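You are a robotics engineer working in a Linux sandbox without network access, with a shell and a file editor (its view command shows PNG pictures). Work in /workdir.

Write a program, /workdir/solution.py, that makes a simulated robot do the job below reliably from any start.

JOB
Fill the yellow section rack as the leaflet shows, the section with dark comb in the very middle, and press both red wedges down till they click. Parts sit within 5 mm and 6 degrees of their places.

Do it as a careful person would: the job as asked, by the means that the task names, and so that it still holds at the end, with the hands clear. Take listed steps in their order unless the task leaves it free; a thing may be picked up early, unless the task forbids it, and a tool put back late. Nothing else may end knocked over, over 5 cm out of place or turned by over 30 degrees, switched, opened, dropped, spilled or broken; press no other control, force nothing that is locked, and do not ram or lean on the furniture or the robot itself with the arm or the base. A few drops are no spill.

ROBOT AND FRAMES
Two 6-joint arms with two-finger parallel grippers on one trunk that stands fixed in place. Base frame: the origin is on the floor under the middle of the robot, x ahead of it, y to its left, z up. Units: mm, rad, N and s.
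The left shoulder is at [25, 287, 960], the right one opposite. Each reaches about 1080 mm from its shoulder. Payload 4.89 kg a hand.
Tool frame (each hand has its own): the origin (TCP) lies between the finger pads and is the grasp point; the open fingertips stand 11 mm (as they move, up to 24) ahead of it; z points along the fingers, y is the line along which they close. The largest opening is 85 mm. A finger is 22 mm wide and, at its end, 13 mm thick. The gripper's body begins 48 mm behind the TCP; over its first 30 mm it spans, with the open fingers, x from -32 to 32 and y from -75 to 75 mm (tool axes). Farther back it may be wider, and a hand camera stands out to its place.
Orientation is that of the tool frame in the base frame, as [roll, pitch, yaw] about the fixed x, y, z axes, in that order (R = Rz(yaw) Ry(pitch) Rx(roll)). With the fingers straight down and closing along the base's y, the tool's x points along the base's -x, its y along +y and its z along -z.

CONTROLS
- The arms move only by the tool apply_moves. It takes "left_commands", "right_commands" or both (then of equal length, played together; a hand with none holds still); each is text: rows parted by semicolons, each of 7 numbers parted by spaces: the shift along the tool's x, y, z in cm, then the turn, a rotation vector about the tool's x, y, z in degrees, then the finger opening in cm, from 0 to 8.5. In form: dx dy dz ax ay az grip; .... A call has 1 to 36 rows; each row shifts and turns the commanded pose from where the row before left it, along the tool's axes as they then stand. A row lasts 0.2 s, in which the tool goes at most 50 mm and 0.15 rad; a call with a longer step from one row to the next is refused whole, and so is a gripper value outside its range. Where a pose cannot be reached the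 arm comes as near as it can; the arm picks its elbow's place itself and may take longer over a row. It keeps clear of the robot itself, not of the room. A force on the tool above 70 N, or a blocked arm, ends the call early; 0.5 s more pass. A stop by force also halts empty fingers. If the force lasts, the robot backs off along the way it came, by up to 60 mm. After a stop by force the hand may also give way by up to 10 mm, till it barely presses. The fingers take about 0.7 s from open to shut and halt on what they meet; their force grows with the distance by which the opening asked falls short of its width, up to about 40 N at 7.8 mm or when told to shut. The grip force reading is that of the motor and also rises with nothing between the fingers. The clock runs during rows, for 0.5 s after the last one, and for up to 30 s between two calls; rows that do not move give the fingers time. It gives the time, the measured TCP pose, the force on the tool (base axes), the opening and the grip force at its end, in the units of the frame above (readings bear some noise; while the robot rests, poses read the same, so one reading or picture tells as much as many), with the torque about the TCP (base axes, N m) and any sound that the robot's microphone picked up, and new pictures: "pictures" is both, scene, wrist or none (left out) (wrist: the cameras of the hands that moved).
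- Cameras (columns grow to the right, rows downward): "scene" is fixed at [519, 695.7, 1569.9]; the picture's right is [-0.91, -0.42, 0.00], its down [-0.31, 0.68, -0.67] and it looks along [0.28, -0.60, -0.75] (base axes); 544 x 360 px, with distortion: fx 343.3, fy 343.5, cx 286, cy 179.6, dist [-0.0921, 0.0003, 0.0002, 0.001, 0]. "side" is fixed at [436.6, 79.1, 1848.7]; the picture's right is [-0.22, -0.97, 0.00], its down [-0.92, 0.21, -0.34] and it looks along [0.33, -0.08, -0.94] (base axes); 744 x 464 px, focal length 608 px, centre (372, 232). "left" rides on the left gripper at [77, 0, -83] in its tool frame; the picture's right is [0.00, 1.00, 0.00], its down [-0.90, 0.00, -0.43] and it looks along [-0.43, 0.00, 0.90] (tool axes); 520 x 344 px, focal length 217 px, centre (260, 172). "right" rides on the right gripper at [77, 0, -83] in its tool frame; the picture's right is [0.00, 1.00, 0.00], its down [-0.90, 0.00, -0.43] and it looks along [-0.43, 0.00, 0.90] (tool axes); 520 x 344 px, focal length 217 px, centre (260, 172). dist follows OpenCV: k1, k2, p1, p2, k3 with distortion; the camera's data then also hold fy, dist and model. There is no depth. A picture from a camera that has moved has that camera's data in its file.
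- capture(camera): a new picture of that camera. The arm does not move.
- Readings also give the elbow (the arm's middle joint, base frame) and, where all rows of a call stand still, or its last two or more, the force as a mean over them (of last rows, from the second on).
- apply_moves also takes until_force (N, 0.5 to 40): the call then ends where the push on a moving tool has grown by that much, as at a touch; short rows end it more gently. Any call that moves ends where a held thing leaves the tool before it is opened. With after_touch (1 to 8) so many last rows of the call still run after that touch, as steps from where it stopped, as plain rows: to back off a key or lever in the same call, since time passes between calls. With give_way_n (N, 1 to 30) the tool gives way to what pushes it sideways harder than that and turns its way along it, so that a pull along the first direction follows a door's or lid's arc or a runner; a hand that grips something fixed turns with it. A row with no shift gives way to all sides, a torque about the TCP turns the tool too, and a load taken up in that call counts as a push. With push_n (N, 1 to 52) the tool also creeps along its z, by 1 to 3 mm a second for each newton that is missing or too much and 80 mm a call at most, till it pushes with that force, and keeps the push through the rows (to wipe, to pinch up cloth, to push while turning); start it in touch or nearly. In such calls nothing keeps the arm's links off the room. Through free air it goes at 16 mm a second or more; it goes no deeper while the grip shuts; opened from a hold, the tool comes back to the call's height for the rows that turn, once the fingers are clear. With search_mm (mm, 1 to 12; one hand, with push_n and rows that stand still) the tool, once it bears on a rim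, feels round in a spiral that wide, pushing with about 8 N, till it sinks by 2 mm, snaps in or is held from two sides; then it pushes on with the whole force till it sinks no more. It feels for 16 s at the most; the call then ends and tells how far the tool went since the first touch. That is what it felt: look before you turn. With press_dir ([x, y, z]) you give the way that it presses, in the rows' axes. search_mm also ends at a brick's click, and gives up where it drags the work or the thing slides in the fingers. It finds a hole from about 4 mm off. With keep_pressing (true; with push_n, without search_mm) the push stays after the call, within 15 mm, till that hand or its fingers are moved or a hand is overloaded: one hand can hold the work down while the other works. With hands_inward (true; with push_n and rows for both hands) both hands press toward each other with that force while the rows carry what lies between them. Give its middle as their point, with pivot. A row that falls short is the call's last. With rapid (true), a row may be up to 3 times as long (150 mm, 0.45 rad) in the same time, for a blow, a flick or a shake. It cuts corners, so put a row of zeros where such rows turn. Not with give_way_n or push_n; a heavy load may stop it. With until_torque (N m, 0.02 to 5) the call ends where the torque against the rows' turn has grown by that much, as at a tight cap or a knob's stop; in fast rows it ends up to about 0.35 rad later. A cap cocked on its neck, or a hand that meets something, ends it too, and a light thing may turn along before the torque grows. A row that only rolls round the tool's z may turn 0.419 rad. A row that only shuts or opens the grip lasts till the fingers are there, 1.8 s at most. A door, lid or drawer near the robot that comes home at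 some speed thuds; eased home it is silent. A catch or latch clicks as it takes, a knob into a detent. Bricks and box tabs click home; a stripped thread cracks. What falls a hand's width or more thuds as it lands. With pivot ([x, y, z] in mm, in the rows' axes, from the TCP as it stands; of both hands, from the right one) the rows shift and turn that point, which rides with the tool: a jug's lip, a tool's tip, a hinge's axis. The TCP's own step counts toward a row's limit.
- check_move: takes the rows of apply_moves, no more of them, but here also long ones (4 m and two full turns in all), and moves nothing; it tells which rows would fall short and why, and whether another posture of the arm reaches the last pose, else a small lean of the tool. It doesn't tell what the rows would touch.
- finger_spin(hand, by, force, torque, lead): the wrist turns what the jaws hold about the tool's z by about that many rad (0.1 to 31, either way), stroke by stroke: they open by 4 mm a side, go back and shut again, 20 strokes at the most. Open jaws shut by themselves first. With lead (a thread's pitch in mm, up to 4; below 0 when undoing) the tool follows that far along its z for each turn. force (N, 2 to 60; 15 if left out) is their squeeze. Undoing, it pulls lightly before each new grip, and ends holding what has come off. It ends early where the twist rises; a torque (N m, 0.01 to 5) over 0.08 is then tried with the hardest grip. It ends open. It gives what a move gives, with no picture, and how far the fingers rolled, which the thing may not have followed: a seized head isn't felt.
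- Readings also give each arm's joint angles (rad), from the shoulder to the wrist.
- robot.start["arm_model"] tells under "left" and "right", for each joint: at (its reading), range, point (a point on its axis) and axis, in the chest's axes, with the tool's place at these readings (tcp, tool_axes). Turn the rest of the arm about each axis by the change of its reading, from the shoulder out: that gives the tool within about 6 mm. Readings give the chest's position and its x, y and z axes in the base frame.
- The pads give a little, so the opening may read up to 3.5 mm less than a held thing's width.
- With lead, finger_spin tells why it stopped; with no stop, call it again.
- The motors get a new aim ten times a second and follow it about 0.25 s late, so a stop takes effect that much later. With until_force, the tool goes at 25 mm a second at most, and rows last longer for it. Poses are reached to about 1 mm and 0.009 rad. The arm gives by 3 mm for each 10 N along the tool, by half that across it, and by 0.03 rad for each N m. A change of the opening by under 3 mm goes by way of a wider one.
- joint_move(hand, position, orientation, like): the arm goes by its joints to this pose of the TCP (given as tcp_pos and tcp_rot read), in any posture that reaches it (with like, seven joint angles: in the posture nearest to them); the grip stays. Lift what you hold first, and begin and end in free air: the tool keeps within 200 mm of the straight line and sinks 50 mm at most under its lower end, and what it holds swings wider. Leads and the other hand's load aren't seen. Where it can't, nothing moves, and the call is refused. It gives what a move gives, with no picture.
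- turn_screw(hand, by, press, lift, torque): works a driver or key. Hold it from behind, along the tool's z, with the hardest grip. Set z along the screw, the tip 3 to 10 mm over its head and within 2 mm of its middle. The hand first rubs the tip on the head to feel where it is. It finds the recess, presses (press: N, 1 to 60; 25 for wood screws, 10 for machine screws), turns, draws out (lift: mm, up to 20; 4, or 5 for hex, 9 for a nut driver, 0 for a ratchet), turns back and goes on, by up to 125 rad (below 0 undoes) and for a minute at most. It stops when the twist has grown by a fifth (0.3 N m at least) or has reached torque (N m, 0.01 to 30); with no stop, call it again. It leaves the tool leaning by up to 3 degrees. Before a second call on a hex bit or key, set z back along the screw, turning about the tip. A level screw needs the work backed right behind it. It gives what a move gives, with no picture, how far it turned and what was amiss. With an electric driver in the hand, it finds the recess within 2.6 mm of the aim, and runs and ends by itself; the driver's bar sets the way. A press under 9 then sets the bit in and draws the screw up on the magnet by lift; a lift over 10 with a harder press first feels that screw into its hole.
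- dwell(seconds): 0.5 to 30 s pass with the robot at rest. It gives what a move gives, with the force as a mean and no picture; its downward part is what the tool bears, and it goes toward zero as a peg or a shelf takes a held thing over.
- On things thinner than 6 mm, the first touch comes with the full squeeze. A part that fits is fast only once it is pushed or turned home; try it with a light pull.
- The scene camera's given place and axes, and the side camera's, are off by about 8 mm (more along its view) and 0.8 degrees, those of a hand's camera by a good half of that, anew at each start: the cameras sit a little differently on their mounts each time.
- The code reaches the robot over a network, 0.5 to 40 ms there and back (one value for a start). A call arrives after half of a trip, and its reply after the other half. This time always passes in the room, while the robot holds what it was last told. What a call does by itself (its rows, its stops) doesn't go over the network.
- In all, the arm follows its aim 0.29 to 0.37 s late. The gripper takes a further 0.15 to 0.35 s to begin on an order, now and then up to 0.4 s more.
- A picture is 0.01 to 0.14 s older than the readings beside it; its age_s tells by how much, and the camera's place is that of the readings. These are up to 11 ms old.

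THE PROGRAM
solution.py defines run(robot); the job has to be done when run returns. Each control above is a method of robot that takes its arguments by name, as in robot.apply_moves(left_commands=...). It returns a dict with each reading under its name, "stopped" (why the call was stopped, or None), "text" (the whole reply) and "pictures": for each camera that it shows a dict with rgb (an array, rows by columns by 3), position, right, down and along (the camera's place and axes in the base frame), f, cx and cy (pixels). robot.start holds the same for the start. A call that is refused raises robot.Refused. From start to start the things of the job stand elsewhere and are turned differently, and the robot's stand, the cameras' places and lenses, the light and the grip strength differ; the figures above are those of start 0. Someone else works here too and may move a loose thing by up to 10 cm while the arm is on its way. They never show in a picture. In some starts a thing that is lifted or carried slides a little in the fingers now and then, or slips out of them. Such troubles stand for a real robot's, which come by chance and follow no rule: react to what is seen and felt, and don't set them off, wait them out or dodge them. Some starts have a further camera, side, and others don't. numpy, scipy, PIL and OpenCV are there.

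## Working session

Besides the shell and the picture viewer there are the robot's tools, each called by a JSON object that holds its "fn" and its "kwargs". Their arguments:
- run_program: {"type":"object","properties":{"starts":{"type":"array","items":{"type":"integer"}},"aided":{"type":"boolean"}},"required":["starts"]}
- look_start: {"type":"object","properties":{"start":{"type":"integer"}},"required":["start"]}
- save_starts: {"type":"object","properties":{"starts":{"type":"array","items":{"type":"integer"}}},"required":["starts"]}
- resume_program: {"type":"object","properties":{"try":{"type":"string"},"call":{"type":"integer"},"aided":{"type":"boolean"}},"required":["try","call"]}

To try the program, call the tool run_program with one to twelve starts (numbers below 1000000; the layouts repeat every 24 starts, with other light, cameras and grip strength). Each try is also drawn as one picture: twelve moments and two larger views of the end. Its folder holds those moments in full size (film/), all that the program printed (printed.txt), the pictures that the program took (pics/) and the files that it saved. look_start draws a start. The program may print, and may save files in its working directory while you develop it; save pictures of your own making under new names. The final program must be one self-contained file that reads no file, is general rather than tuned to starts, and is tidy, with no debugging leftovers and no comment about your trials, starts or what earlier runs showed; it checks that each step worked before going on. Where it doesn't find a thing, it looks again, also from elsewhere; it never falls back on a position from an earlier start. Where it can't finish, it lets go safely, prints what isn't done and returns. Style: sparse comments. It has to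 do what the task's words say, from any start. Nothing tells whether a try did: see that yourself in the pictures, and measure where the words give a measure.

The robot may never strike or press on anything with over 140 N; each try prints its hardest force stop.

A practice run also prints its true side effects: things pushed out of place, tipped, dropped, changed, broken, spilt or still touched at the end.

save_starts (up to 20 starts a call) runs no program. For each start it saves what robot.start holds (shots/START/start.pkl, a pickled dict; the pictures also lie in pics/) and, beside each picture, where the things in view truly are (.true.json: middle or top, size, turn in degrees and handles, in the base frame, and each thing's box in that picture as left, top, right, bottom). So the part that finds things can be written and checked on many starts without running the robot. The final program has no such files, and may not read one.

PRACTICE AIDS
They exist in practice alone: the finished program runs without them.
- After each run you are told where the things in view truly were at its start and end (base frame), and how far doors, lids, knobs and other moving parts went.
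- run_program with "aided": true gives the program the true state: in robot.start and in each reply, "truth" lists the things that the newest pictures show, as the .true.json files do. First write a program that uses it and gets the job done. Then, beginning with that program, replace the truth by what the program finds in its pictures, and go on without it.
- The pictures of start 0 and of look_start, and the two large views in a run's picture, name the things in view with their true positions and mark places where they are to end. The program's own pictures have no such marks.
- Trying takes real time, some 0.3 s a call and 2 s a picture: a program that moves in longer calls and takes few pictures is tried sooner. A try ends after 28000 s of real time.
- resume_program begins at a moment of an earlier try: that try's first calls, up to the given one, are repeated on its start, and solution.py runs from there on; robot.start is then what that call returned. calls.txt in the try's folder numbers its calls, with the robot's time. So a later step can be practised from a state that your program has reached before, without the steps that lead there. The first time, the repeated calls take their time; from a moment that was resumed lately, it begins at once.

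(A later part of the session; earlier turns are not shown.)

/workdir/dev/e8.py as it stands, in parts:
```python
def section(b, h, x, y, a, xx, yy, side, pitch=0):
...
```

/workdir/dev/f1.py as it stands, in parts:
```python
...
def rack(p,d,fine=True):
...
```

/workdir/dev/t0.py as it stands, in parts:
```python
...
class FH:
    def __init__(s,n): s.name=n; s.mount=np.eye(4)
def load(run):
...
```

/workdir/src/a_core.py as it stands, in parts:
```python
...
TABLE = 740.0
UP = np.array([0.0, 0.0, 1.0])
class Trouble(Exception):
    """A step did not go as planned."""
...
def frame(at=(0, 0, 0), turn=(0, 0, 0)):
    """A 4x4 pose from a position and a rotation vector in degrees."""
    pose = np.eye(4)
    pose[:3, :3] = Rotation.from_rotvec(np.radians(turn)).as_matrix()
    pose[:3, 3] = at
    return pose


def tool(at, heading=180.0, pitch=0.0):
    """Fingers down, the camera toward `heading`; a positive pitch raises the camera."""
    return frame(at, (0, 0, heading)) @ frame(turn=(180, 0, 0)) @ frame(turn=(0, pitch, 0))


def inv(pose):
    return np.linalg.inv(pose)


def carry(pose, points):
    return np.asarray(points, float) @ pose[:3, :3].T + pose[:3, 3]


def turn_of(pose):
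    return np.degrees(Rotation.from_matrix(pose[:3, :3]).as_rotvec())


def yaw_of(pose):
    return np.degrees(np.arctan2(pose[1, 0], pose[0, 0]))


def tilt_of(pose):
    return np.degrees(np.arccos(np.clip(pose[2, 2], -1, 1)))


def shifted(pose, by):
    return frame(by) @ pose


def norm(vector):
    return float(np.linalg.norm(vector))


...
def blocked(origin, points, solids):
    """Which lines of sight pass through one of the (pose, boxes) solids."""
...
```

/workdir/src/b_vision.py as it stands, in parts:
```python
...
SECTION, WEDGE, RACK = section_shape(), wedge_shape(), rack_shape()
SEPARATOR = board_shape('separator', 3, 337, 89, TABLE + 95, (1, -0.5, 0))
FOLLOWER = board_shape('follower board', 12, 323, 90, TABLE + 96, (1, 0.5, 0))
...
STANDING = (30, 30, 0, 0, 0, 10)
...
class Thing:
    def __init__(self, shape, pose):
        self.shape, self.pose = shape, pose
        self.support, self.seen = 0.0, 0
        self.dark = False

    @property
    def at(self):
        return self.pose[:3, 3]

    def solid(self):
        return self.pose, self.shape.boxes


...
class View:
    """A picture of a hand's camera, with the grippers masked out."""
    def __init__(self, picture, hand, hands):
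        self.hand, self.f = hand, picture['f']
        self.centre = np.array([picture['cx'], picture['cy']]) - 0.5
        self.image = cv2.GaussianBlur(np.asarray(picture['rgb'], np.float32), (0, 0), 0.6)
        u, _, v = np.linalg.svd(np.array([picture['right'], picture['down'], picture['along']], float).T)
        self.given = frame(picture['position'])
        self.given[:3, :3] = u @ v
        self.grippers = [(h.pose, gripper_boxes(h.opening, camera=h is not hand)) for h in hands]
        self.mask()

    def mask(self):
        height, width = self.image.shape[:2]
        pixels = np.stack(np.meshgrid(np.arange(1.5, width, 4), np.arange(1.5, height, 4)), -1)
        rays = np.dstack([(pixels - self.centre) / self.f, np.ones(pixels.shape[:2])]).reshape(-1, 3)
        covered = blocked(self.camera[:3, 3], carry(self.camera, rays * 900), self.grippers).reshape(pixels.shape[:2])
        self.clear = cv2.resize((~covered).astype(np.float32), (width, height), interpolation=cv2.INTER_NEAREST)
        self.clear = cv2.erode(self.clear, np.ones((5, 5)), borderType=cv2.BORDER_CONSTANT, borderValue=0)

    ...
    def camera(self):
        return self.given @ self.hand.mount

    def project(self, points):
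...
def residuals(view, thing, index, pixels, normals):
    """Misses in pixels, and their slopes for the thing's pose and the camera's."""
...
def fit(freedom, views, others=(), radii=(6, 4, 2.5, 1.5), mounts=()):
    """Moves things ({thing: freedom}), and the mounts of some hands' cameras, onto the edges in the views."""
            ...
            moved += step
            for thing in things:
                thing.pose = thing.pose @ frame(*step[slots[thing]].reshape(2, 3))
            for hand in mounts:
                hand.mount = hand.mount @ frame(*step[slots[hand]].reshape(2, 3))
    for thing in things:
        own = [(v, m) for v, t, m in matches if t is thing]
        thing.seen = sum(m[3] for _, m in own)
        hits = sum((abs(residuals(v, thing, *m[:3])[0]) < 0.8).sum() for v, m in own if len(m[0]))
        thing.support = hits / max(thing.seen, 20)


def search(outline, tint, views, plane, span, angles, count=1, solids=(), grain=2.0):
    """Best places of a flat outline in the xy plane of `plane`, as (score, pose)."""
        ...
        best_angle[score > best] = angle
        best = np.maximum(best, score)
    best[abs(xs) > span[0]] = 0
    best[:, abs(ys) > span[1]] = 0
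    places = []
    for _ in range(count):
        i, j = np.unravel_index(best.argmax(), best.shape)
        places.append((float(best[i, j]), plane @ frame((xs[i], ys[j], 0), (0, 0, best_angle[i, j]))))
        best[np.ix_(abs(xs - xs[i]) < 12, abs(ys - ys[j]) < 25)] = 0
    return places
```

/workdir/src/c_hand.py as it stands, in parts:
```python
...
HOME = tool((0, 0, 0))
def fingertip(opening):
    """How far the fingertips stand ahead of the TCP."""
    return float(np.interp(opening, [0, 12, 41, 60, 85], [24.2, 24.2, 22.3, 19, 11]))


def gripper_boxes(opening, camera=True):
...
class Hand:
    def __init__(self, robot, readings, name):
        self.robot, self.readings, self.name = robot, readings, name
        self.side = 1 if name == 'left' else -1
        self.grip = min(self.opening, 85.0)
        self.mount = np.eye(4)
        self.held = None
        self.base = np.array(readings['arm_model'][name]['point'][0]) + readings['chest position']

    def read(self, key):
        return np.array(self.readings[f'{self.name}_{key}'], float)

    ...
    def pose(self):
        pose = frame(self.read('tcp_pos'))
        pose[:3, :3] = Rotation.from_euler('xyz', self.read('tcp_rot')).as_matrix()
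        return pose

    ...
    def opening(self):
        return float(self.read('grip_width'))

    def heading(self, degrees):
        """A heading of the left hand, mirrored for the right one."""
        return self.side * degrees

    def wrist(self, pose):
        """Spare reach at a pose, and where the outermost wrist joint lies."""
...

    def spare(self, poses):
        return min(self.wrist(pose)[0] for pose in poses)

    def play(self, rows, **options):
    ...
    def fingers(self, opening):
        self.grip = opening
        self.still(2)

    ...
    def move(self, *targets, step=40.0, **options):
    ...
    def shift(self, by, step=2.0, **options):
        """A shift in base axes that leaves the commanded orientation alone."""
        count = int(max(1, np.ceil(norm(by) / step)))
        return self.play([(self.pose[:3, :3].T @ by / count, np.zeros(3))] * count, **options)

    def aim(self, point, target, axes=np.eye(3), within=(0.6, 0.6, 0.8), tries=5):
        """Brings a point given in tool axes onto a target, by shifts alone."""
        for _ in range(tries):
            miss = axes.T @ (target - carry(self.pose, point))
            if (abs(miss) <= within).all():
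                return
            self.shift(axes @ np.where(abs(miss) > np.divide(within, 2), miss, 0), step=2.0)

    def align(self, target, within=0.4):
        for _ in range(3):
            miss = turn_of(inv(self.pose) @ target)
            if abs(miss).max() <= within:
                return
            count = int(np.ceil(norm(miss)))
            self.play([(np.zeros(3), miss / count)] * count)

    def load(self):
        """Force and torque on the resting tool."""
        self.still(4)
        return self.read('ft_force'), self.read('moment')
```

```bash
cd /workdir; python3 - <<'E'
s=open('src/b_vision.py').read()
s=s.replace('''        self.given = frame(picture['position'])
        self.given[:3, :3] = u @ v
        self.grippers = [(h.pose, gripper_boxes(h.opening, camera=h is not hand)) for h in hands]
''','''        self.given = frame(picture['position'])
        self.given[:3, :3] = u @ v
        self.grippers = [(shifted(h.pose, -h.bias), gripper_boxes(h.opening, camera=h is not hand)) for h in hands]
''')
s=s.replace('''        covered = blocked(self.camera[:3, 3], carry(self.camera, rays * 900), self.grippers).reshape(pixels.shape[:2])
''','''        camera = self.given @ self.hand.mount
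        covered = blocked(camera[:3, 3], carry(camera, rays * 900), self.grippers).reshape(pixels.shape[:2])
''')
s=s.replace("        return self.given @ self.hand.mount\n","        return shifted(self.given @ self.hand.mount, self.hand.bias)\n")
s=s.replace('''        hits = sum((abs(residuals(v, thing, *m[:3])[0]) < 0.8).sum() for v, m in own if len(m[0]))
''','''        hits = sum((abs(residuals(v, thing, *m[:3])[0]) < 0.6 + 0.4 * v.f / norm(v.camera[:3, 3] - thing.at)).sum()
                   for v, m in own if len(m[0]))
''')
s=s.replace('''        best[np.ix_(abs(xs - xs[i]) < 12, abs(ys - ys[j]) < 25)] = 0
''','''        near = abs(carry(inv(places[-1][1]), grid))
        best[(near[..., 0] < 14) & (near[..., 1] < 1.6 * outline[..., 1].max())] = 0
''')
s=s.replace("TABLE + 95, (1, -0.5, 0))","TABLE + 95, (1, -0.2, 0))")
s=s.replace('''        self.dark = False
''','''        self.dark = False
        self.seat = None
''')
open('src/b_vision.py','w').write(s)
s=open('src/c_hand.py').read()
s=s.replace("        self.held = None\n","        self.bias = np.zeros(3)\n        self.held, self.hold = None, None\n")
s=s.replace("pose = frame(self.read('tcp_pos'))","pose = frame(self.read('tcp_pos') + self.bias)")
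s=s.replace("return self.read('ft_force'), self.read('moment')","return self.read('mean force'), self.read('moment')")
s=s.replace('''    def heading(self, degrees):
        """A heading of the left hand, mirrored for the right one."""
        return self.side * degrees

''','')
s=s.replace('''    def spare(self, poses):
        return min(self.wrist(pose)[0] for pose in poses)
''','''    def spare(self, pose):
        return self.wrist(pose)[0]

    def raised(self, pose, height, pivot=None):
        """The pose lifted, and leant back about the pivot's long axis as far as the reach demands."""
        pivot = frame(pose[:3, 3]) if pivot is None else pivot
        for lean in np.arange(0, 25, 0.5):
            lifted = shifted(pivot @ frame(turn=(0, -lean, 0)) @ inv(pivot) @ pose, height * UP)
            if self.spare(lifted) > 9:
                break
        return lifted
''')
open('src/c_hand.py','w').write(s)
s=open('dev/t0.py').read()
s=s.replace("s.mount=np.eye(4)","s.mount=np.eye(4); s.bias=np.zeros(3)")
open('dev/t0.py','w').write(s)
E
cat > src/d_scene.py <<'E'
# ---------------------------------------------------------------- what is where

STOCK = {SECTION: 9, FOLLOWER: 1, SEPARATOR: 2, WEDGE: 2}
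LEAST_SCORE = {SECTION: 0.6, FOLLOWER: 0.6, SEPARATOR: 0.33, WEDGE: 0.7, RACK: 0.35}
LEAST_SUPPORT = {SECTION: 0.6, FOLLOWER: 0.5, SEPARATOR: 0.5, WEDGE: 0.45, RACK: 0.7}
ANGLES = {SECTION: np.arange(-90, 90, 4), WEDGE: np.arange(-90, 90, 6), RACK: np.arange(-36, 37, 1.5),
          FOLLOWER: np.arange(-36, 37, 0.8), SEPARATOR: np.arange(-36, 37, 0.6)}
LEANING = (30, 30, 0, 0, 2, 10)


class Scene:
    def __init__(self, robot):
        self.robot, self.readings = robot, dict(robot.start)
        self.hands = [Hand(robot, self.readings, name) for name in ('left', 'right')]
        self.rack = None
        self.loose, self.placed = [], []

    def other(self, hand):
        return self.hands[hand is self.hands[0]]

    def things(self):
        for thing in self.placed:
            thing.pose = self.rack.pose @ thing.seat
        held = [hand for hand in self.hands if hand.held]
        for hand in held:
            hand.held.pose = hand.pose @ hand.hold
        return [self.rack] + self.loose + self.placed + [hand.held for hand in held]

    def local(self, pose):
        return inv(self.rack.pose) @ pose

    def park(self, hand):
        rest = tool((560, hand.side * 380, 1050))
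        if norm(hand.pose[:3, 3] - rest[:3, 3]) > 30:
            self.travel(hand, rest)

    def travel(self, hand, target):
        """Moves an empty hand above everything on the table."""
        start, safe = hand.pose, TABLE + 175
        way = [hand.raised(start, safe - start[2, 3])] if start[2, 3] < safe - 10 else []
        if target[2, 3] < safe - 10:
            way.append(hand.raised(target, safe - target[2, 3]))
        hand.move(*way, target)

    def look(self, hand, pose=None):
        if pose is not None:
            self.travel(hand, pose)
        picture = self.robot.capture(camera=hand.name)['pictures'][hand.name]
        record(self, hand, picture)
        return View(picture, hand, self.hands)

    def round_of_views(self, hand, calibrating):
        s, (x, y) = hand.side, self.rack.at[:2]
        x, y = min(x, 780), np.clip(y, -60, 100)
        poses = [tool((790, s * 350, 990), s * 270, 10)]
        if calibrating:
            poses += [tool((x, y + s * 40, 950), s * 270, 10), tool((x + 10, y, 930), 180, 15)]
        poses += [tool((x, y + s * 20, 940), s * 90, 10), tool((860, s * 100, 950), s * 90),
                  tool((790, s * 250, 1000), s * 90, 10)]
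        return [self.look(hand, hand.raised(pose, 0)) for pose in poses]

    def calibrate(self, hand):
        """Finds the rack and, from several views of it, how the hand's camera really sits."""
        self.park(self.other(hand))
        for attempt in range(4):
            views = [self.look(hand, tool((700 - 30 * attempt, hand.side * (300 - 90 * attempt), 1040)))]
            score, pose = search(RACK.outline, RACK.tint, views, frame((760, 0, RACK.top)), (180, 220),
                                 ANGLES[RACK], grain=3)[0]
            if score < LEAST_SCORE[RACK]:
                continue
            self.rack = Thing(RACK, pose)
            views += self.round_of_views(hand, True)
            hand.mount = np.eye(4)
            fit({self.rack: STANDING}, views, radii=(12, 9, 7, 5, 3), mounts=[hand])
            for view in views:
                view.mask()
            fit({self.rack: STANDING}, views, radii=(2, 1.5), mounts=[hand])
            note('calibrated', hand.name, self.rack, hand.mount)
            if self.rack.support > 0.85:
                return views
        raise Trouble('the rack was not found')

    def survey(self):
        left, right = self.hands
        views = self.calibrate(right)
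        by_right = self.rack.at
        self.take_stock(views, (SECTION,))
        more = self.calibrate(left)
        if norm(self.rack.at - by_right) < 4:
            right.bias = self.rack.at - by_right
        self.take_stock(views + more)
        self.find_dark_comb(views + more)

    def resurvey(self, first):
        """Forgets the loose things and looks for them anew."""
        views = []
        for hand in (self.other(first), first):
            self.park(self.other(hand))
            hand.fingers(85)
            views += [self.look(hand, tool((690, hand.side * 280, 1040)))] + self.round_of_views(hand, False)
        self.find_rack(first, views[-5:])
        self.loose = []
        self.take_stock(views)
        self.find_dark_comb(views)

    def vacant(self, thing):
        """Whether a thing at this place would be clear of all the others."""
        line = carry(thing.pose, [(0, k * thing.shape.size[1], 0) for k in (-0.4, -0.2, 0, 0.2, 0.4)])
        for other in self.things():
            reach = other.shape.size[:2] / 2 + (thing.shape.size[0] / 2 - 3, 0)
            if other is not thing and (abs(carry(inv(other.pose), line)[:, :2]) < np.maximum(reach, 8)).all(1).any():
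                return False
        return True

    def confirm(self, thing, views, radii=(6, 4, 2.5, 1.5)):
        fit({thing: LEANING if thing.shape is SEPARATOR else STANDING}, views, self.things(), radii)
        thing.pose = frame((*thing.at[:2], thing.shape.top), (0, 0, (yaw_of(thing.pose) + 90) % 180 - 90))
        note('confirm', len(views), thing)
        return thing.support > LEAST_SUPPORT[thing.shape]

    def candidates(self, shape, views, centre, span, count):
        angles = ANGLES[shape]
        for board in self.loose:
            if shape is SEPARATOR and board.shape is FOLLOWER:
                angles = yaw_of(board.pose) + np.arange(-2, 2.1, 0.5)
        places = search(shape.outline, shape.tint, views, frame((*centre, shape.top)), span, angles, count,
                        grain=1.5 if shape in (SEPARATOR, WEDGE) else 2)
        note('candidates', shape.name, [round(score, 2) for score, _ in places])
        return [pose for score, pose in places if score > LEAST_SCORE[shape]]

    def take_stock(self, views, shapes=tuple(STOCK)):
        for shape in shapes:
            missing = STOCK[shape] - sum(t.shape is shape for t in self.loose + self.placed)
            span = (240, 580) if shape in (SECTION, WEDGE) else (200, 220)
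            for pose in self.candidates(shape, views, (820, 0), span, STOCK[shape] + 5) if missing else ():
                thing = Thing(shape, pose)
                if missing and self.vacant(thing) and self.confirm(thing, views, (4, 2.5, 1.5)):
                    self.loose.append(thing)
                    missing -= 1

    def comb_shade(self, section, views):
        points = carry(section.pose, [(x, y, z) for x in (-2.5, 2.5) for y in range(-36, 37, 8)
                                      for z in range(-88, -20, 6)])
        solids = [t.solid() for t in self.things()]
        colours = [np.zeros((0, 3))]
        for view in views:
            sight = carry(inv(section.pose), view.camera[:3, 3]) + (0, 0, 54)
            if abs(sight[0]) > 0.3 * norm(sight):
                colours.append(view.colours(points, solids))
        colours = np.vstack(colours)
        if len(colours) < 10:
            return np.nan
        red, green, _ = np.median(colours, 0)
        return green * green / max(red, 1)

    def find_dark_comb(self, views):
        """Marks the section whose comb is clearly darker than the others'."""
        sections = [t for t in self.loose if t.shape is SECTION]
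        if any(t.dark for t in self.placed) or not sections:
            return
        for _ in range(4):
            shades = np.array([self.comb_shade(t, views) for t in sections])
            note('shades', np.round(shades, 1))
            known = np.sort(shades[np.isfinite(shades)])
            if len(known) > 1 and known[0] < 0.62 * np.median(known[1:]) and known[0] < 0.8 * known[1]:
                sections[int(np.nanargmin(shades))].dark = True
                return
            doubtful = sections[int(np.argmin(np.nan_to_num(shades)))]
            hand = self.hands[bool(doubtful.at[1] < 0)]
            self.park(self.other(hand))
            spot = carry(doubtful.pose, (-40, 0, 110))
            spot[1] = np.clip(spot[1], -380, 500)
            views = views + [self.look(hand, hand.raised(tool(spot, yaw_of(doubtful.pose) + 180), 0))]

    def relocate(self, thing, views):
        """Confirms a thing where it was, or else searches around there."""
        before = thing.pose
        if self.confirm(thing, views) and norm(thing.at - before[:3, 3]) < 12:
            return True
        for thing.pose in self.candidates(thing.shape, views, before[:2, 3], (130, 130), 5):
            if (thing is self.rack or self.vacant(thing)) and self.confirm(thing, views):
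                return True
        thing.pose = before
        return False

    def find_rack(self, hand, views):
        if self.relocate(self.rack, views):
            return
        looker = self.other(hand) if hand.held else hand
        if hand.held:
            hand.move(hand.raised(shifted(hand.pose, (0, hand.side * 150, 0)), 20))
        x, y = self.rack.at[:2]
        for spot in ((x - 40, y + looker.side * 110, 1030), (x - 90, y + looker.side * 190, 1060)):
            if self.relocate(self.rack, [self.look(looker, looker.raised(tool(spot), 0))]):
                if hand.held:
                    self.park(looker)
                return
        raise Trouble('the rack was not found')
E
cat > src/e_job.py <<'E'
# ---------------------------------------------------------------- the job
# Places are given in the rack's frame: x toward its far wall, z up from its rim.

ROWS = (65.6, 13.1, -39.4)
GROOVES = (38.9, -13.55)
FOLLOWER_SLOT = -70.3
WEDGE_SLOTS = ((-83.0, 85.0), (-83.0, -85.0))
SECTION_TOP = 18.0
OUTERMOST_WRIST = -530.0
DEPTH = {SECTION: 10, SEPARATOR: 15, FOLLOWER: 13, WEDGE: 18}
OPENING = {SECTION: 53, SEPARATOR: 18, FOLLOWER: 27, WEDGE: 62}
SECTION.grip_width, WEDGE.grip_width = 43, 46


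class Job(Scene):

    # ------------------------------------------------------------ picking up

    def grasps(self, thing, hand):
        """Hand poses in the thing's frame, with their costs."""
        shape, s = thing.shape, hand.side
        tip = fingertip(shape.grip_width)
        if shape is WEDGE:
            options = [(0, 180, 0, 0)]
        elif shape is SECTION:
            options = [(0, s * 90, pitch, abs(pitch)) for pitch in range(-24, 25, 4)]
        else:
            options = [(s * along, s * 270, pitch, along / 2.5 + pitch)
                       for along in range(30, 131, 10) for pitch in range(15, 46, 5)]
        return [(cost, tool((0, along, -DEPTH[shape]), heading, pitch) @ frame((0, 0, -tip)))
                for along, heading, pitch, cost in options]

    def best_grasp(self, thing, hands, seat):
        """The cheapest grasp that reaches both the thing and its seat and keeps the wrist off the wall."""
        choices = []
        for hand in hands:
            for cost, grasp in self.grasps(thing, hand):
                there = thing.pose @ grasp
                spare = min(hand.spare(shifted(there, 15 * UP)),
                            hand.spare(self.rack.pose @ shifted(seat @ grasp, 125 * UP)))
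                outside = OUTERMOST_WRIST - hand.wrist(there)[1][1]
                choices.append((cost + 20 * max(12 - spare, 0) + 2 * max(outside, 0), spare, hand, grasp))
        _, spare, hand, grasp = min(choices, key=lambda choice: choice[0])
        note('grasp', hand.name, thing, round(spare, 1), np.round(grasp[:3, 3]), np.round(180 - tilt_of(grasp)))
        if spare < 1:
            raise Trouble(f'a {thing.shape.name} is out of reach')
        return hand, grasp

    def approach(self, thing, hands, seat):
        """Hovers over the thing until it is seen right where it was thought to be."""
        for _ in range(4):
            hand, grasp = self.best_grasp(thing, hands, seat)
            self.park(self.other(hand))
            hand.grip, before = OPENING[thing.shape], thing.pose
            views = [self.look(hand, hand.raised(thing.pose @ grasp, 55))]
            if not self.relocate(thing, views):
                hand.grip = 85
                spot = (min(thing.at[0], 820), np.clip(thing.at[1], -360, 480), 1010)
                views = [self.look(hand, hand.raised(tool(spot, heading, 12), 0))
                         for heading in (hand.side * 90, 180, hand.side * 270)]
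                if not self.relocate(thing, views):
                    raise Trouble(f'a {thing.shape.name} is not where it was')
            elif norm(thing.at - before[:3, 3]) < 6 and abs(yaw_of(inv(before) @ thing.pose)) < 4:
                return hand, grasp
        raise Trouble(f'a {thing.shape.name} keeps changing its place')

    def pick(self, thing, hands, seat):
        hand, grasp = self.approach(thing, hands, seat)
        target, shape = thing.pose @ grasp, thing.shape
        above = shifted(target, (DEPTH[shape] + 8) * UP)
        hand.move(above, step=12)
        hand.align(target)
        hand.aim((0, 0, 0), above[:3, 3], within=(0.8, 0.8, 3))
        if hand.shift(target[:3, 3] - hand.pose[:3, 3], step=3, until_force=5):
            raise Trouble(f'the fingers met something beside a {shape.name}')
        hand.aim((0, 0, 0), target[:3, 3], within=(1, 1, 1), tries=2)
        hand.fingers(0)
        if abs(hand.opening - shape.grip_width) > 1.5 + 0.08 * shape.grip_width:
            hand.fingers(OPENING[shape])
            raise Trouble(f'the fingers did not close on a {shape.name}')
        hand.held, hand.hold = thing, inv(hand.pose) @ thing.pose
        hand.hold[1, 3] -= carry(hand.hold, (0, 0, -DEPTH[shape]))[1]
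        self.loose.remove(thing)
        start, foot = hand.pose, thing.pose @ frame((0, 0, -shape.size[2]))
        clear = RACK.top + SECTION_TOP + 14 - foot[2, 3]
        hand.move(hand.raised(start, 10, foot), hand.raised(start, 24, foot), step=5)
        hand.move(*(hand.raised(start, height, foot) for height in (50, 80, 105, clear)), step=25)
        return hand

    # ------------------------------------------------------------ moving what is held

    def hand_for(self, hand, seat):
        return self.rack.pose @ seat @ inv(hand.hold)

    def put(self, hand, point, target, within=(0.5, 0.5, 1.0)):
        """Brings a point of the held thing to a place in the rack."""
        hand.aim(carry(hand.hold, point), carry(self.rack.pose, target), self.rack.pose[:3, :3], within)

    def where(self, hand, point):
        return carry(self.local(hand.pose @ hand.hold), point)

    def finger_room(self, hand, floor):
        """How far the hand may sink before a fingertip gets to this height."""
        tips = carry(self.local(hand.pose), [(x, 0, fingertip(hand.opening)) for x in (-11, 11)])
        return tips[:, 2].min() - floor

    def check_hold(self, hand, views, freedom, guesses):
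        """Measures how the held thing sits in the fingers."""
        thing, others, fits = hand.held, self.things(), []
        for guess in [np.eye(4)] + guesses:
            thing.pose = hand.pose @ hand.hold @ guess
            fit({thing: freedom}, views, others, (10, 7, 4, 2.5, 1.5))
            fits.append((thing.support, thing.pose))
            if thing.support > 0.75:
                break
        support, pose = max(fits, key=lambda item: item[0])
        note('hold', [round(f[0], 2) for f in fits], inv(hand.pose @ hand.hold) @ pose)
        if support < 0.45:
            raise Trouble(f'the held {thing.shape.name} cannot be made out')
        hand.hold = inv(hand.pose) @ pose

    def hover(self, hand, seat, observer=None):
        """Holds the thing over its seat, and measures the rack and the hold there."""
        shape = hand.held.shape
        height = SECTION_TOP + 14 + shape.size[2] - seat[2, 3]
        for _ in range(4):
            before, hold = self.rack.pose, hand.hold
            hand.move(hand.raised(self.hand_for(hand, shifted(seat, height * UP)), 0), step=30)
            views = [self.look(hand)]
            if observer:
                views.append(self.look(observer, self.watch_post(observer)))
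            self.find_rack(hand, views)
            if norm(self.rack.at - before[:3, 3]) > 8 or abs(yaw_of(self.local(before))) > 3:
                continue
            if observer:
                fit({self.rack: (1, 0.3, 0, 0, 0, 0.3)}, views[:1], self.things(), (2, 1.5))
                guesses = [frame((0, y, z), (turn, 0, 0)) for turn in (0, -4, 4, -9, 9) for y, z in ((0, -5), (9, 0), (-9, 0))]
                self.check_hold(hand, views[1:], (0.2, 10, 10, 5, 0.1, 0.05), guesses)
            else:
                guesses = [frame((0, 0, z), (turn, 0, 0)) for z in (-4, 0) for turn in (0, -6, 6)]
                self.check_hold(hand, views, (3, 6, 6, 5, 2, 1), guesses)
            change = inv(hold) @ hand.hold
            if norm(change[:3, 3]) < 6 and norm(turn_of(change)) < 3:
                return
        raise Trouble(f'the {shape.name} does not keep its place over the rack')

    def watch_post(self, hand):
        hand.grip = 85
        spot = carry(self.rack.pose, (-120, hand.side * 155, 160))
        return tool(spot, yaw_of(self.rack.pose) + 180 - hand.side * 20, -45)

    def release(self, hand, seat):
        thing = hand.held
        hand.held = None
        hand.fingers(min(hand.opening + 9, 85))
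        thing.seat = seat
        self.placed.append(thing)
        hand.move(hand.raised(hand.pose, 55), step=20)
        return thing

    def inspect(self, thing, views, freedom=(3, 3, 3, 2, 2, 3)):
        """Measures a placed thing; returns how far it is off the seat it was given."""
        self.relocate(self.rack, views)
        others, meant = self.things(), thing.seat
        fit({thing: freedom}, views, others)
        miss = inv(meant) @ self.local(thing.pose)
        note('placed', thing, self.local(thing.pose), miss)
        if thing.support > 0.45:
            thing.seat = self.local(thing.pose)
            return miss
        return None

    # ------------------------------------------------------------ sections

    def lower_section(self, hand, seat, aside, last):
        """Lowers the held section clear of its neighbours, then sidles it into its place."""
        foot, (x, y, _) = (0, 0, -108), seat[:3, 3]
        entry = shifted(seat, (-3.5, aside, 108 + 6))
        hand.move(self.hand_for(hand, entry), step=10)
        hand.align(self.hand_for(hand, entry))
        self.put(hand, foot, (x - 3.5, y + aside, SECTION_TOP + 6), (1, 1, 3))
        if last:
            if hand.shift((7 - self.where(hand, foot)[2]) * UP, step=3, until_force=3):
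                return False
            self.put(hand, foot, (x - 3.5, y, 6), (1, 0.4, 2))
        depth = self.where(hand, foot)[2] - (SECTION_TOP - 108 + 3)
        room = self.finger_room(hand, SECTION_TOP + 3 if x < ROWS[0] - 10 else 3)
        goal = self.where(hand, foot)[2] - min(depth, room)
        for force in (3, 6):
            if self.where(hand, foot)[2] > goal + 1.5:
                hand.shift((goal - self.where(hand, foot)[2]) * UP, step=4, until_force=force)
            if self.where(hand, foot)[2] > -8:
                return False
        if self.where(hand, foot)[2] > goal + 4:
            return False
        self.put(hand, (0, 0, -70), (x, y, goal + 38 - 1), (0.4, 0.5, 0.8))
        if depth < room:
            hand.shift(-4 * UP, step=1, until_force=2.5)
        return True

    def place_section(self, section, hand, row, column, first_side):
        """Each row is filled from one end, so that the last section finds all the spare room."""
        beside = [t.seat[1, 3] for t in self.placed if t.shape is SECTION and abs(t.seat[0, 3] - ROWS[row]) < 20]
        last = len(beside) == 2
        if last:
            y = column * min((column * beside[-1] + 108 + 109.5) / 2, 108.6)
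        elif beside:
            y = first_side * max(first_side * beside[-1] - 108.4, 0)
        else:
            y = column * 109.1
        seat = frame((ROWS[row], y, SECTION_TOP))
        hand = self.pick(section, [hand], seat)
        for _ in range(4):
            self.hover(hand, shifted(seat, (-3.5, hand.side * (0 if column else 90), 0)))
            if not column:
                hand.move(self.hand_for(hand, shifted(seat, (-3.5, 0, 122))), step=20)
            if self.lower_section(hand, seat, -4 * first_side, last):
                self.release(hand, seat)
                self.inspect(section, [self.look(hand)])
                return
            hand.shift((SECTION_TOP + 12 - self.where(hand, (0, 0, -108))[2]) * UP, step=6)
        raise Trouble('a section does not go into its place')

    def next_section(self, hand, dark):
        sections = [t for t in self.loose if t.shape is SECTION and t.dark == dark]
        if not sections or not any(t.dark for t in self.loose + self.placed):
            raise Trouble(f'no section with {"dark" if dark else "new"} comb was found')
        return min(sections, key=lambda t: t.at[0] + 1000 * (hand.side * (t.at[1] - self.rack.at[1]) < 0))

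    def fill_slot(self, row, column, first_side):
        dark = (row, column) == (1, 0)
        side = column or sum(np.sign(t.at[1] - self.rack.at[1]) for t in self.loose
                             if t.shape is SECTION and t.dark == dark) + first_side * 1.5 * (not dark)
        hand = self.hands[bool(side < 0)]
        self.place_section(self.next_section(hand, dark), hand, row, column, first_side)

    # ------------------------------------------------------------ boards and wedges

    def bearing(self, hand, point, unloaded):
        """The upward force on a point of the held thing."""
        force, moment = (now - before for now, before in zip(hand.load(), unloaded))
        lever = np.cross(hand.pose[:3, :3] @ carry(hand.hold, point), UP) / 1000
        return (force[2] / 0.3 ** 2 + moment @ lever / 0.03 ** 2) / (1 / 0.3 ** 2 + lever @ lever / 0.03 ** 2)

    def feel_in(self, hand, point, axis, depth, unloaded, touch):
        """Sinks a point of the held thing below the rim; while it bears on the rim, sweeps for the opening."""
        way = self.rack.pose[:3, axis]
        sweep = [0.7 * (-1) ** leg for leg in range(5) for _ in range(2 * leg + 2)]
        for _ in range(60):
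            force = self.bearing(hand, point, unloaded)
            height = self.where(hand, point)[2]
            note('feel', round(force, 2), np.round(self.where(hand, point), 2))
            if force < touch:
                if height < -depth:
                    return True
                hand.shift(-1.6 * UP, step=0.8)
            elif sweep:
                hand.shift(way * sweep.pop(0), step=0.35)
            else:
                break
        return False

    def lower_board(self, hand, seat, nudge):
        """Leads the end far from the hand into the rack first, then the other."""
        shape, s = hand.held.shape, hand.side
        x, half, high = seat[0, 3], shape.size[1] / 2, shape.size[2]
        far, near = np.array([0, -s * half, -high]), np.array([0, s * half, -high])
        slant = 1.5 if shape is SEPARATOR else 0.8

        def pose(back, height, turn):
            corner = frame((x - back, -s * half + nudge, height), (s * turn, 0, 0))
            return self.hand_for(hand, corner @ frame(-far))

        hand.move(pose(4, SECTION_TOP + 6, slant), step=10)
        hand.align(pose(4, 0, slant), 0.3)
        self.put(hand, far, (x - 4, -s * half + nudge, SECTION_TOP + 6), (1, 1, 3))
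        unloaded = hand.load()
        if hand.shift((4 - self.where(hand, far)[2]) * UP, step=3, until_force=3):
            return False
        self.put(hand, far, (x, -s * half + nudge, 2), (0.25, 0.7, 1))
        if not self.feel_in(hand, far, 0, 3.5, unloaded, 0.6):
            return False
        height = min(self.where(hand, near)[2], 2)
        self.put(hand, near, (x, s * half + nudge, height), (0.25, 1, 1))
        if not self.feel_in(hand, near, 0, 3.5, unloaded, 1.1):
            return False
        hand.move(pose(0, self.where(hand, far)[2] - 3, 0), step=2, until_force=5)
        for _ in range(2):
            room = self.finger_room(hand, SECTION_TOP + 2)
            if room > 2:
                hand.shift(-room * UP, step=4, until_force=5)
        return self.finger_room(hand, SECTION_TOP + 2) < 8

    def place_board(self, shape, x):
        boards = [t for t in self.loose if t.shape is shape]
        if not boards:
            raise Trouble(f'no {shape.name} was found')
        board = min(boards, key=lambda t: t.at[0])
        seat = frame((x, 0, shape.size[2] - 90))
        hand = self.pick(board, self.hands, seat)
        observer = self.other(hand)
        for nudge in (0, 1.5, -1.5, 0):
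            self.hover(hand, shifted(seat, (-4, 0, 0)), observer)
            if self.lower_board(hand, seat, nudge):
                self.release(hand, seat)
                self.inspect(board, [self.look(observer), self.look(hand)], (1, 3, 10, 3, 0.3, 0.3))
                return
            lowest = min(self.where(hand, (0, k * shape.size[1] / 2, -shape.size[2]))[2] for k in (-1, 1))
            hand.shift((SECTION_TOP + 12 - lowest) * UP, step=5)
        raise Trouble(f'the {shape.name} does not go into its place')

    def place_wedge(self, x, y):
        wedges = [t for t in self.loose if t.shape is WEDGE]
        if not wedges:
            raise Trouble('no wedge was found')
        wedge, seat, tip = min(wedges, key=lambda t: t.at[0]), frame((x, y, 26)), (0, 0, -96)
        hand = self.pick(wedge, self.hands, seat)
        self.hover(hand, seat)
        hand.move(self.hand_for(hand, shifted(seat, (0, 0, 76))), step=10)
        hand.align(self.hand_for(hand, seat))
        self.put(hand, tip, (x, y, 3), (0.5, 0.25, 1))
        self.look(hand)
        self.look(self.other(hand), tool(carry(self.rack.pose, (-170, y - 110, 90)), 215, -45))
        self.park(self.other(hand))
        self.feel_in(hand, tip, 1, 4, hand.load(), 1.5)
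        for i in range(24):
            hand.shift(-4 * UP, step=1, until_force=12)
            print(self.where(hand, (0, 0, 0)), hand.load(), self.readings['text'][-100:])
            if hand.load()[0][2] > 30 or self.where(hand, (0, 0, 0))[2] < 22:
                break
        self.release(hand, seat)
        self.inspect(wedge, [self.look(hand)])

    def work(self):
        self.survey()
        for row, side in enumerate((1, -1, 1)):
            for column in (side, 0, -side):
                self.fill_slot(row, column, side)
            if row < 2:
                self.place_board(SEPARATOR, GROOVES[row])
        self.place_board(FOLLOWER, FOLLOWER_SLOT)
        for x, y in WEDGE_SLOTS:
            self.place_wedge(x, y)
        for hand in self.hands:
            self.park(hand)


def run(robot):
    Job(robot).work()
E
cat > dev/trace.py <<'E'
import pickle, os
def _f(a):
    if isinstance(a, Thing): return f"<{a.shape.name}{'*' if a.dark else ''} {_f(a.pose)} sup={a.support:.2f}/{a.seen}>"
    if isinstance(a, np.ndarray) and a.shape == (4, 4): return f"{np.round(a[:3,3],1).tolist()}{np.round(turn_of(a),2).tolist()}"
    return str(a).replace('np.float64', '')
def note(*a): print(' '.join(_f(x) for x in a), flush=True)
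def trace(hand, rows, options, reply):
    p = hand.pose; n = hand.name; _S['calls'] += 1
    extra = {k: v for k, v in reply.items() if 'sound' in k or 'heard' in k}
    print(f"   [{_S['calls']} {n[0]} t={reply['clock']:.1f} n={len(rows)} {options.get('until_force') or ''} p={np.round(p[:3,3],1).tolist()} r={np.round(turn_of(p @ inv(HOME)),2).tolist()} F={reply[n+'_ft_force']} M={reply[n+'_moment']} w={hand.opening} {(reply['stopped'] or '')[:100]} {extra or ''}]", flush=True)
_S = dict(calls=0, n=0)
def record(scene, hand, picture):
    _S['calls'] += 1; _S['n'] += 1
    print(f"   [{_S['calls']} picture {_S['n']} {hand.name}]")
    T = scene.things() if scene.rack else []
    d = dict(pic={k: v for k, v in picture.items() if k != 'rgb'}, jpg=cv2.imencode('.png', picture['rgb'])[1], hand=hand.name, call=_S['calls'],
             hands={h.name: dict(pose=h.pose, opening=h.opening, mount=h.mount, bias=h.bias, grip=h.grip, hold=h.hold, held=T.index(h.held) if h.held else None) for h in scene.hands},
             things=[dict(name=t.shape.name, pose=t.pose, dark=t.dark, seat=t.seat, kind='placed' if t in scene.placed else 'loose' if t in scene.loose else '') for t in T])
    with open('log.pkl', 'ab') as f: pickle.dump(d, f)
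E
cat > build.sh <<'E'
#!/bin/bash
cd /workdir
{ cat src/a_core.py; for f in b_vision c_hand d_scene e_job; do echo; echo; cat src/$f.py; done; cat dev/trace.py; [ -n "$1" ] && cat $1; } > solution.py
python3 -c "import ast;ast.parse(open('solution.py').read())"
E
chmod +x build.sh; ./build.sh
```

```text
(no output)
```

{"fn": "run_program", "kwargs": {"starts": [0,9,12]}}

```text
start 0: the program crashed; ended at 722 s after 450 calls; force stops 0; side effects: none; picture: runs/014_start0/film.png
truly, at the start (base frame, mm): section rack middle [709.0, 12.0, 789.0], turned -91.0 degrees; new section middle [660.0, 281.0, 794.0], turned -77.0 degrees; new section middle [765.0, 263.0, 794.0], turned -89.0 degrees; new section middle [834.0, 327.0, 794.0], turned -88.0 degrees; new section middle [913.0, 256.0, 794.0], turned -105.0 degrees; bait section middle [678.0, -407.0, 794.0], turned -76.0 degrees; new section middle [671.0, -244.0, 794.0], turned -90.0 degrees; new section middle [747.0, -267.0, 794.0], turned -86.0 degrees; new section middle [843.0, -252.0, 794.0], turned -98.0 degrees; new section middle [959.0, -257.0, 794.0], turned -85.0 degrees; slotted separator middle [911.0, -11.0, 790.0], turned -87.0 degrees; slotted separator middle [946.0, -9.0, 790.0], turned -87.0 degrees; follower board middle [873.0, -13.0, 791.0], turned -87.0 degrees; wedge middle [673.0, 471.0, 794.0], turned -98.0 degrees; wedge middle [729.0, 463.0, 794.0], turned -98.0 degrees
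truly, at the end (base frame, mm): section rack middle [710.0, 12.0, 789.0], turned -91.0 degrees; new section middle [777.0, 121.0, 802.0], turned -91.0 degrees; new section middle [775.0, 12.0, 802.0], turned -91.0 degrees; new section middle [725.0, 120.0, 802.0], turned -91.0 degrees; new section middle [672.0, 122.0, 802.0], turned -90.0 degrees; bait section middle [724.0, 11.0, 802.0], turned -91.0 degrees; new section middle [774.0, -97.0, 802.0], turned -91.0 degrees; new section middle [721.0, -97.0, 802.0], turned -91.0 degrees; new section middle [670.0, 14.0, 802.0], turned -91.0 degrees; new section middle [669.0, -95.0, 802.0], turned -90.0 degrees; slotted separator middle [749.0, 12.0, 793.0], turned -91.0 degrees; slotted separator middle [697.0, 12.0, 793.0], turned -91.0 degrees; follower board middle [640.0, 14.0, 793.0], turned -91.0 degrees; wedge middle [666.0, 99.0, 862.0], turned -91.0 degrees; wedge middle [729.0, 463.0, 794.0], turned -98.0 degrees; board rest middle [908.0, -11.0, 753.0], turned -86.0 degrees
.04, -0.02])) n: [-0.5, -0.0, 959.9]
chest axes: [[1.0, 0.0, 0.0004], [0.0, 1.0, 0.0001], [-0.0004, -0.0001, 1.0]]
   [442 l t=708.7 n=4  p=[629.6, 102.3, 937.2] r=[-0.02, 2.52, -0.72] F=[2.0, -1.9, 20.5] M=[-0.15, 0.09, -0.02] w=46.2  ]
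   [443 l t=710.2 n=4 12 p=[631.0, 102.1, 936.9] r=[0.05, 2.29, -0.72] F=[2.2, -2.3, 27.1] M=[-0.12, 0.05, 0.03] w=46.2  ]
   [444 l t=711.7 n=4  p=[631.0, 102.1, 936.9] r=[0.05, 2.29, -0.72] F=[2.2, -1.7, 26.4] M=[-0.14, 0.08, -0.01] w=46.2  ]
[-80.6529225   88.73064214  94.09030014] (array([ 2.29, -1.91, 26.93]), array([-0.14,  0.08, -0.01])) n: [-0.5, -0.0, 959.9]
chest axes: [[1.0, 0.0, 0.0005], [0.0, 1.0, 0.0001], [-0.0005, -0.0001, 1.0]]
   [445 l t=713.2 n=4  p=[631.0, 102.1, 936.9] r=[0.05, 2.29, -0.72] F=[2.1, -1.5, 27.1] M=[-0.11, 0.08, 0.03] w=46.2  ]
   [446 l t=714.8 n=4 12 p=[630.9, 102.1, 935.2] r=[0.1, 2.12, -0.72] F=[3.6, -1.0, 30.8] M=[-0.08, -0.04, -0.02] w=46.2  ]
   [447 l t=716.3 n=4  p=[630.9, 102.1, 935.1] r=[0.1, 2.12, -0.72] F=[3.8, -1.4, 30.9] M=[-0.08, 0.01, 0.03] w=46.2  ]
[-80.73848569  88.7340229   92.39049243] (array([ 3.08, -1.02, 30.37]), array([-0.08,  0.01,  0.03])) n: [-0.6, -0.0, 959.9]
chest axes: [[1.0, 0.0, 0.0005], [0.0, 1.0, 0.0001], [-0.0005, -0.0001, 1.0]]
   [448 l t=717.8 n=4  p=[630.8, 102.1, 935.1] r=[0.1, 2.12, -0.72] F=[3.5, -1.5, 30.0] M=[-0.1, 0.01, 0.03] w=46.2  ]
   [449 l t=720.1 n=2  p=[630.7, 102.1, 935.4] r=[0.04, 2.12, -0.72] F=[0.1, 0.1, -0.4] M=[0.03, 0.0, 0.02] w=55.7  ]
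   [450 l t=721.6 n=4  p=[628.7, 103.2, 975.5] r=[0.34, 2.69, -0.73] F=[-0.1, 0.7, -0.2] M=[0.0, 0.0, -0.02] w=55.7  ]
Traceback (most recent call last):
  File "solution.py", line 1024, in run
    Job(robot).work()
    ~~~~~~~~~~~~~~~^^
  File "solution.py", line 1018, in work
    self.place_wedge(x, y)
    ~~~~~~~~~~~~~~~~^^^^^^
  File "solution.py", line 1006, in place_wedge
    self.release(hand, seat)
    ~~~~~~~~~~~~^^^^^^^^^^^^
  File "solution.py", line 833, in release
    hand.move(hand.raised(hand.pose, 55), step=20)
    ~~~~~~~~~^^^^^^^^^^^^^^^^^^^^^^^^^^^^^^^^^^^^^
  File "solution.py", line 446, in move
    raise Trouble(f'the {self.name} hand did not get to its place ({stopped or "fell short"})')
<run_path>.Trouble: the left hand did not get to its place (fell short)

start 9: the program crashed; ended at 75 s after 39 calls; force stops 0; side effects: none; picture: runs/014_start9/film.png
truly, at the start (base frame, mm): section rack middle [729.0, 6.0, 789.0], turned -89.0 degrees; new section middle [642.0, 304.0, 794.0], turned -97.0 degrees; new section middle [736.0, 271.0, 794.0], turned -116.0 degrees; new section middle [839.0, 293.0, 794.0], turned -96.0 degrees; new section middle [955.0, 296.0, 794.0], turned -63.0 degrees; bait section middle [780.0, -435.0, 794.0], turned -53.0 degrees; new section middle [659.0, -297.0, 794.0], turned -82.0 degrees; new section middle [740.0, -256.0, 794.0], turned -92.0 degrees; new section middle [811.0, -256.0, 794.0], turned -88.0 degrees; new section middle [903.0, -290.0, 794.0], turned -103.0 degrees; slotted separator middle [948.0, 16.0, 790.0], turned -93.0 degrees; slotted separator middle [983.0, 14.0, 790.0], turned -93.0 degrees; follower board middle [910.0, 18.0, 791.0], turned -93.0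 degrees; wedge middle [801.0, 441.0, 794.0], turned -118.0 degrees; wedge middle [850.0, 414.0, 794.0], turned -118.0 degrees; wedge block middle [826.0, 427.0, 765.0], turned -118.0 degrees
truly, at the end (base frame, mm): section rack middle [729.0, 6.0, 789.0], turned -89.0 degrees; new section middle [642.0, 304.0, 794.0], turned -97.0 degrees; new section middle [736.0, 271.0, 794.0], turned -116.0 degrees; new section middle [839.0, 293.0, 794.0], turned -96.0 degrees; new section middle [955.0, 296.0, 794.0], turned -63.0 degrees; bait section middle [780.0, -435.0, 794.0], turned -53.0 degrees; new section middle [659.0, -297.0, 794.0], turned -82.0 degrees; new section middle [740.0, -256.0, 794.0], turned -92.0 degrees; new section middle [811.0, -256.0, 794.0], turned -88.0 degrees; new section middle [903.0, -290.0, 794.0], turned -103.0 degrees; slotted separator middle [948.0, 16.0, 790.0], turned -93.0 degrees; slotted separator middle [983.0, 14.0, 790.0], turned -93.0 degrees; follower board middle [910.0, 18.0, 791.0], turned -93.0 degrees; wedge middle [801.0, 441.0, 794.0], turned -118.0 degrees; wedge middle [850.0, 414.0, 794.0], turned -118.0 degrees; wedge block middle [826.0, 427.0, 765.0], turned -118.0 degrees
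on [954.9, 296.2, 848.0][0.0, 0.0, 26.63] sup=0.76/711>
confirm 14 <section [736.3, 271.0, 848.0][0.0, 0.0, -25.92] sup=0.94/571>
confirm 14 <section [642.1, 304.0, 848.0][0.0, 0.0, -7.25] sup=0.96/530>
candidates follower board [0.98, 0.81, 0.78, 0.65, 0.44, 0.43]
confirm 14 <follower board [910.4, 18.2, 836.0][0.0, 0.0, -3.48] sup=0.68/1992>
candidates separator [0.88, 0.56, 0.48, 0.34, 0.32, 0.32, 0.29]
confirm 14 <separator [946.5, 16.0, 835.0][0.0, 0.0, -3.5] sup=0.87/1250>
confirm 14 <separator [981.4, 13.6, 835.0][0.0, 0.0, -3.55] sup=0.86/928>
candidates wedge [0.94, 0.94, 0.65, 0.64, 0.63, 0.63, 0.61]
confirm 14 <wedge [850.4, 414.2, 842.0][0.0, 0.0, -28.73] sup=0.73/434>
confirm 14 <wedge [801.3, 440.9, 842.0][0.0, 0.0, -27.84] sup=0.66/434>
shades [54.4 41.1 41.3 42.8  nan 58.7 50.3 51.2 42.9]
   [31 l t=68.2 n=14  p=[560.6, 380.8, 1050.1] r=[0.21, -0.29, 0.03] F=[0.3, 0.3, -0.2] M=[-0.01, 0.02, -0.01] w=85.1  ]
   [32 r t=70.3 n=7  p=[748.8, -380.0, 958.0] r=[0.07, 0.45, 37.16] F=[-0.6, -0.4, 0.7] M=[-0.01, -0.02, -0.01] w=85.3  ]
   [33 picture 15 right]
shades [55.6 42.  41.3 42.8  nan 58.7 50.3 51.2 42.9]
   [34 r t=71.9 n=2  p=[748.7, -379.9, 958.3] r=[-0.14, -0.23, 37.1] F=[0.3, 0.9, -0.5] M=[-0.02, 0.01, 0.03] w=85.3  ]
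   [35 picture 16 right]
shades [56.4 42.6 41.3 42.8  nan 58.7 50.3 51.2 42.9]
   [36 r t=73.5 n=2  p=[748.8, -379.8, 958.4] r=[-0.14, -0.23, 37.1] F=[-0.3, -0.1, 0.2] M=[0.0, 0.03, 0.01] w=85.3  ]
   [37 picture 17 right]
shades [54.7 41.4 41.3 42.8  nan 58.7 50.3 51.2 42.9]
   [38 r t=75.1 n=2  p=[748.3, -380.5, 957.5] r=[0.35, -0.01, 37.62] F=[0.0, 0.2, -1.1] M=[-0.04, 0.01, 0.03] w=85.3  ]
   [39 picture 18 right]
Traceback (most recent call last):
  File "solution.py", line 1024, in run
    Job(robot).work()
    ~~~~~~~~~~~~~~~^^
  File "solution.py", line 1013, in work
    self.fill_slot(row, column, side)
    ~~~~~~~~~~~~~~^^^^^^^^^^^^^^^^^^^
  File "solution.py", line 910, in fill_slot
    self.place_section(self.next_section(hand, dark), hand, row, column, first_side)
                       ~~~~~~~~~~~~~~~~~^^^^^^^^^^^^
  File "solution.py", line 902, in next_section
    raise Trouble(f'no section with {"dark" if dark else "new"} comb was found')
<run_path>.Trouble: no section with new comb was found

start 12: the program crashed; ended at 731 s after 479 calls; force stops 0; side effects: none; picture: runs/014_start12/film.png
truly, at the start (base frame, mm): section rack middle [711.0, 9.0, 789.0], turned -91.0 degrees; new section middle [678.0, 279.0, 794.0], turned -91.0 degrees; new section middle [759.0, 286.0, 794.0], turned -82.0 degrees; new section middle [831.0, 291.0, 794.0], turned -91.0 degrees; new section middle [904.0, 337.0, 794.0], turned -91.0 degrees; bait section middle [833.0, -417.0, 794.0], turned -114.0 degrees; new section middle [668.0, -242.0, 794.0], turned -94.0 degrees; new section middle [737.0, -267.0, 794.0], turned -91.0 degrees; new section middle [826.0, -285.0, 794.0], turned -77.0 degrees; new section middle [948.0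, -241.0, 794.0], turned -94.0 degrees; slotted separator middle [897.0, 6.0, 790.0], turned -82.0 degrees; slotted separator middle [932.0, 11.0, 790.0], turned -82.0 degrees; follower board middle [860.0, 1.0, 791.0], turned -82.0 degrees; wedge middle [713.0, 481.0, 794.0], turned -120.0 degrees; wedge middle [762.0, 453.0, 794.0], turned -120.0 degrees; wedge block middle [738.0, 467.0, 765.0], turned -120.0 degrees
truly, at the end (base frame, mm): section rack middle [711.0, 9.0, 789.0], turned -91.0 degrees; new section middle [777.0, 117.0, 802.0], turned -90.0 degrees; new section middle [776.0, 9.0, 802.0], turned -91.0 degrees; new section middle [725.0, 116.0, 802.0], turned -91.0 degrees; new section middle [671.0, 119.0, 802.0], turned -90.0 degrees; bait section middle [724.0, 8.0, 802.0], turned -91.0 degrees; new section middle [775.0, -100.0, 802.0], turned -91.0 degrees; new section middle [722.0, -101.0, 802.0], turned -91.0 degrees; new section middle [670.0, 10.0, 802.0], turned -90.0 degrees; new section middle [671.0, -99.0, 802.0], turned -91.0 degrees; slotted separator middle [749.0, 6.0, 793.0], turned -91.0 degrees; slotted separator middle [697.0, 11.0, 793.0], turned -91.0 degrees; follower board middle [640.0, 11.0, 793.0], turned -90.0 degrees; wedge middle [661.0, 99.0, 862.0], turned -86.0 degrees; wedge middle [762.0, 453.0, 794.0], turned -120.0 degrees; board rest middle [893.0, 6.0, 753.0], turned -82.0 degrees
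.01, -0.02, -0.02])) on: [-0.5, 0.1, 960.1]
chest axes: [[1.0, 0.0, 0.0004], [0.0, 1.0, 0.0001], [-0.0004, -0.0001, 1.0]]
   [471 l t=718.8 n=4  p=[628.8, 99.1, 910.2] r=[-0.6, 2.41, -0.48] F=[2.0, -3.2, 21.9] M=[-0.03, -0.05, 0.02] w=45.5  ]
   [472 l t=720.2 n=4 12 p=[628.8, 98.8, 908.1] r=[-0.6, 2.29, -0.48] F=[2.5, -1.9, 25.6] M=[-0.03, -0.05, -0.01] w=45.5  ]
   [473 l t=721.7 n=4  p=[628.8, 98.8, 908.1] r=[-0.6, 2.29, -0.48] F=[2.4, -2.4, 26.1] M=[0.02, -0.06, 0.01] w=45.5  ]
[-82.36397746  88.86498663  65.58999588] (array([ 2.98, -2.37, 25.56]), array([ 0.02, -0.06,  0.01])) on: [-0.5, 0.1, 960.1]
chest axes: [[1.0, 0.0, 0.0005], [0.0, 1.0, 0.0001], [-0.0005, -0.0001, 1.0]]
   [474 l t=723.1 n=4  p=[628.8, 98.8, 908.0] r=[-0.6, 2.29, -0.48] F=[1.5, -3.0, 25.7] M=[0.01, -0.04, 0.0] w=45.5  ]
   [475 l t=724.6 n=4 12 p=[629.4, 98.7, 906.0] r=[-0.48, 2.18, -0.48] F=[4.1, -2.4, 29.8] M=[0.0, 0.04, 0.01] w=46.8  ]
   [476 l t=726.0 n=4  p=[629.5, 98.7, 905.9] r=[-0.48, 2.18, -0.48] F=[3.7, -0.9, 30.6] M=[0.03, -0.01, -0.01] w=46.8  ]
[-81.75388624  88.78117863  63.48952466] (array([ 3.35, -1.75, 30.04]), array([ 0.03, -0.01, -0.01])) on: [-0.6, 0.1, 960.1]
chest axes: [[1.0, 0.0, 0.0005], [0.0, 1.0, 0.0002], [-0.0005, -0.0002, 1.0]]
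   [477 l t=727.5 n=4  p=[629.5, 98.7, 905.9] r=[-0.48, 2.18, -0.48] F=[2.9, -1.3, 30.3] M=[0.02, 0.0, -0.01] w=46.8  ]
   [478 l t=730.0 n=2  p=[629.4, 98.7, 906.5] r=[-0.6, 2.18, -0.48] F=[0.2, 0.2, 0.4] M=[0.04, 0.01, 0.02] w=56.0  ]
   [479 l t=731.4 n=4  p=[627.0, 100.4, 946.7] r=[-0.36, 2.98, -0.48] F=[0.1, 0.2, 0.7] M=[0.0, 0.01, 0.02] w=56.6  ]
Traceback (most recent call last):
  File "solution.py", line 1024, in run
    Job(robot).work()
    ~~~~~~~~~~~~~~~^^
  File "solution.py", line 1018, in work
    self.place_wedge(x, y)
    ~~~~~~~~~~~~~~~~^^^^^^
  File "solution.py", line 1006, in place_wedge
    self.release(hand, seat)
    ~~~~~~~~~~~~^^^^^^^^^^^^
  File "solution.py", line 833, in release
    hand.move(hand.raised(hand.pose, 55), step=20)
    ~~~~~~~~~^^^^^^^^^^^^^^^^^^^^^^^^^^^^^^^^^^^^^
  File "solution.py", line 446, in move
    raise Trouble(f'the {self.name} hand did not get to its place ({stopped or "fell short"})')
<run_path>.Trouble: the left hand did not get to its place (fell short)
```

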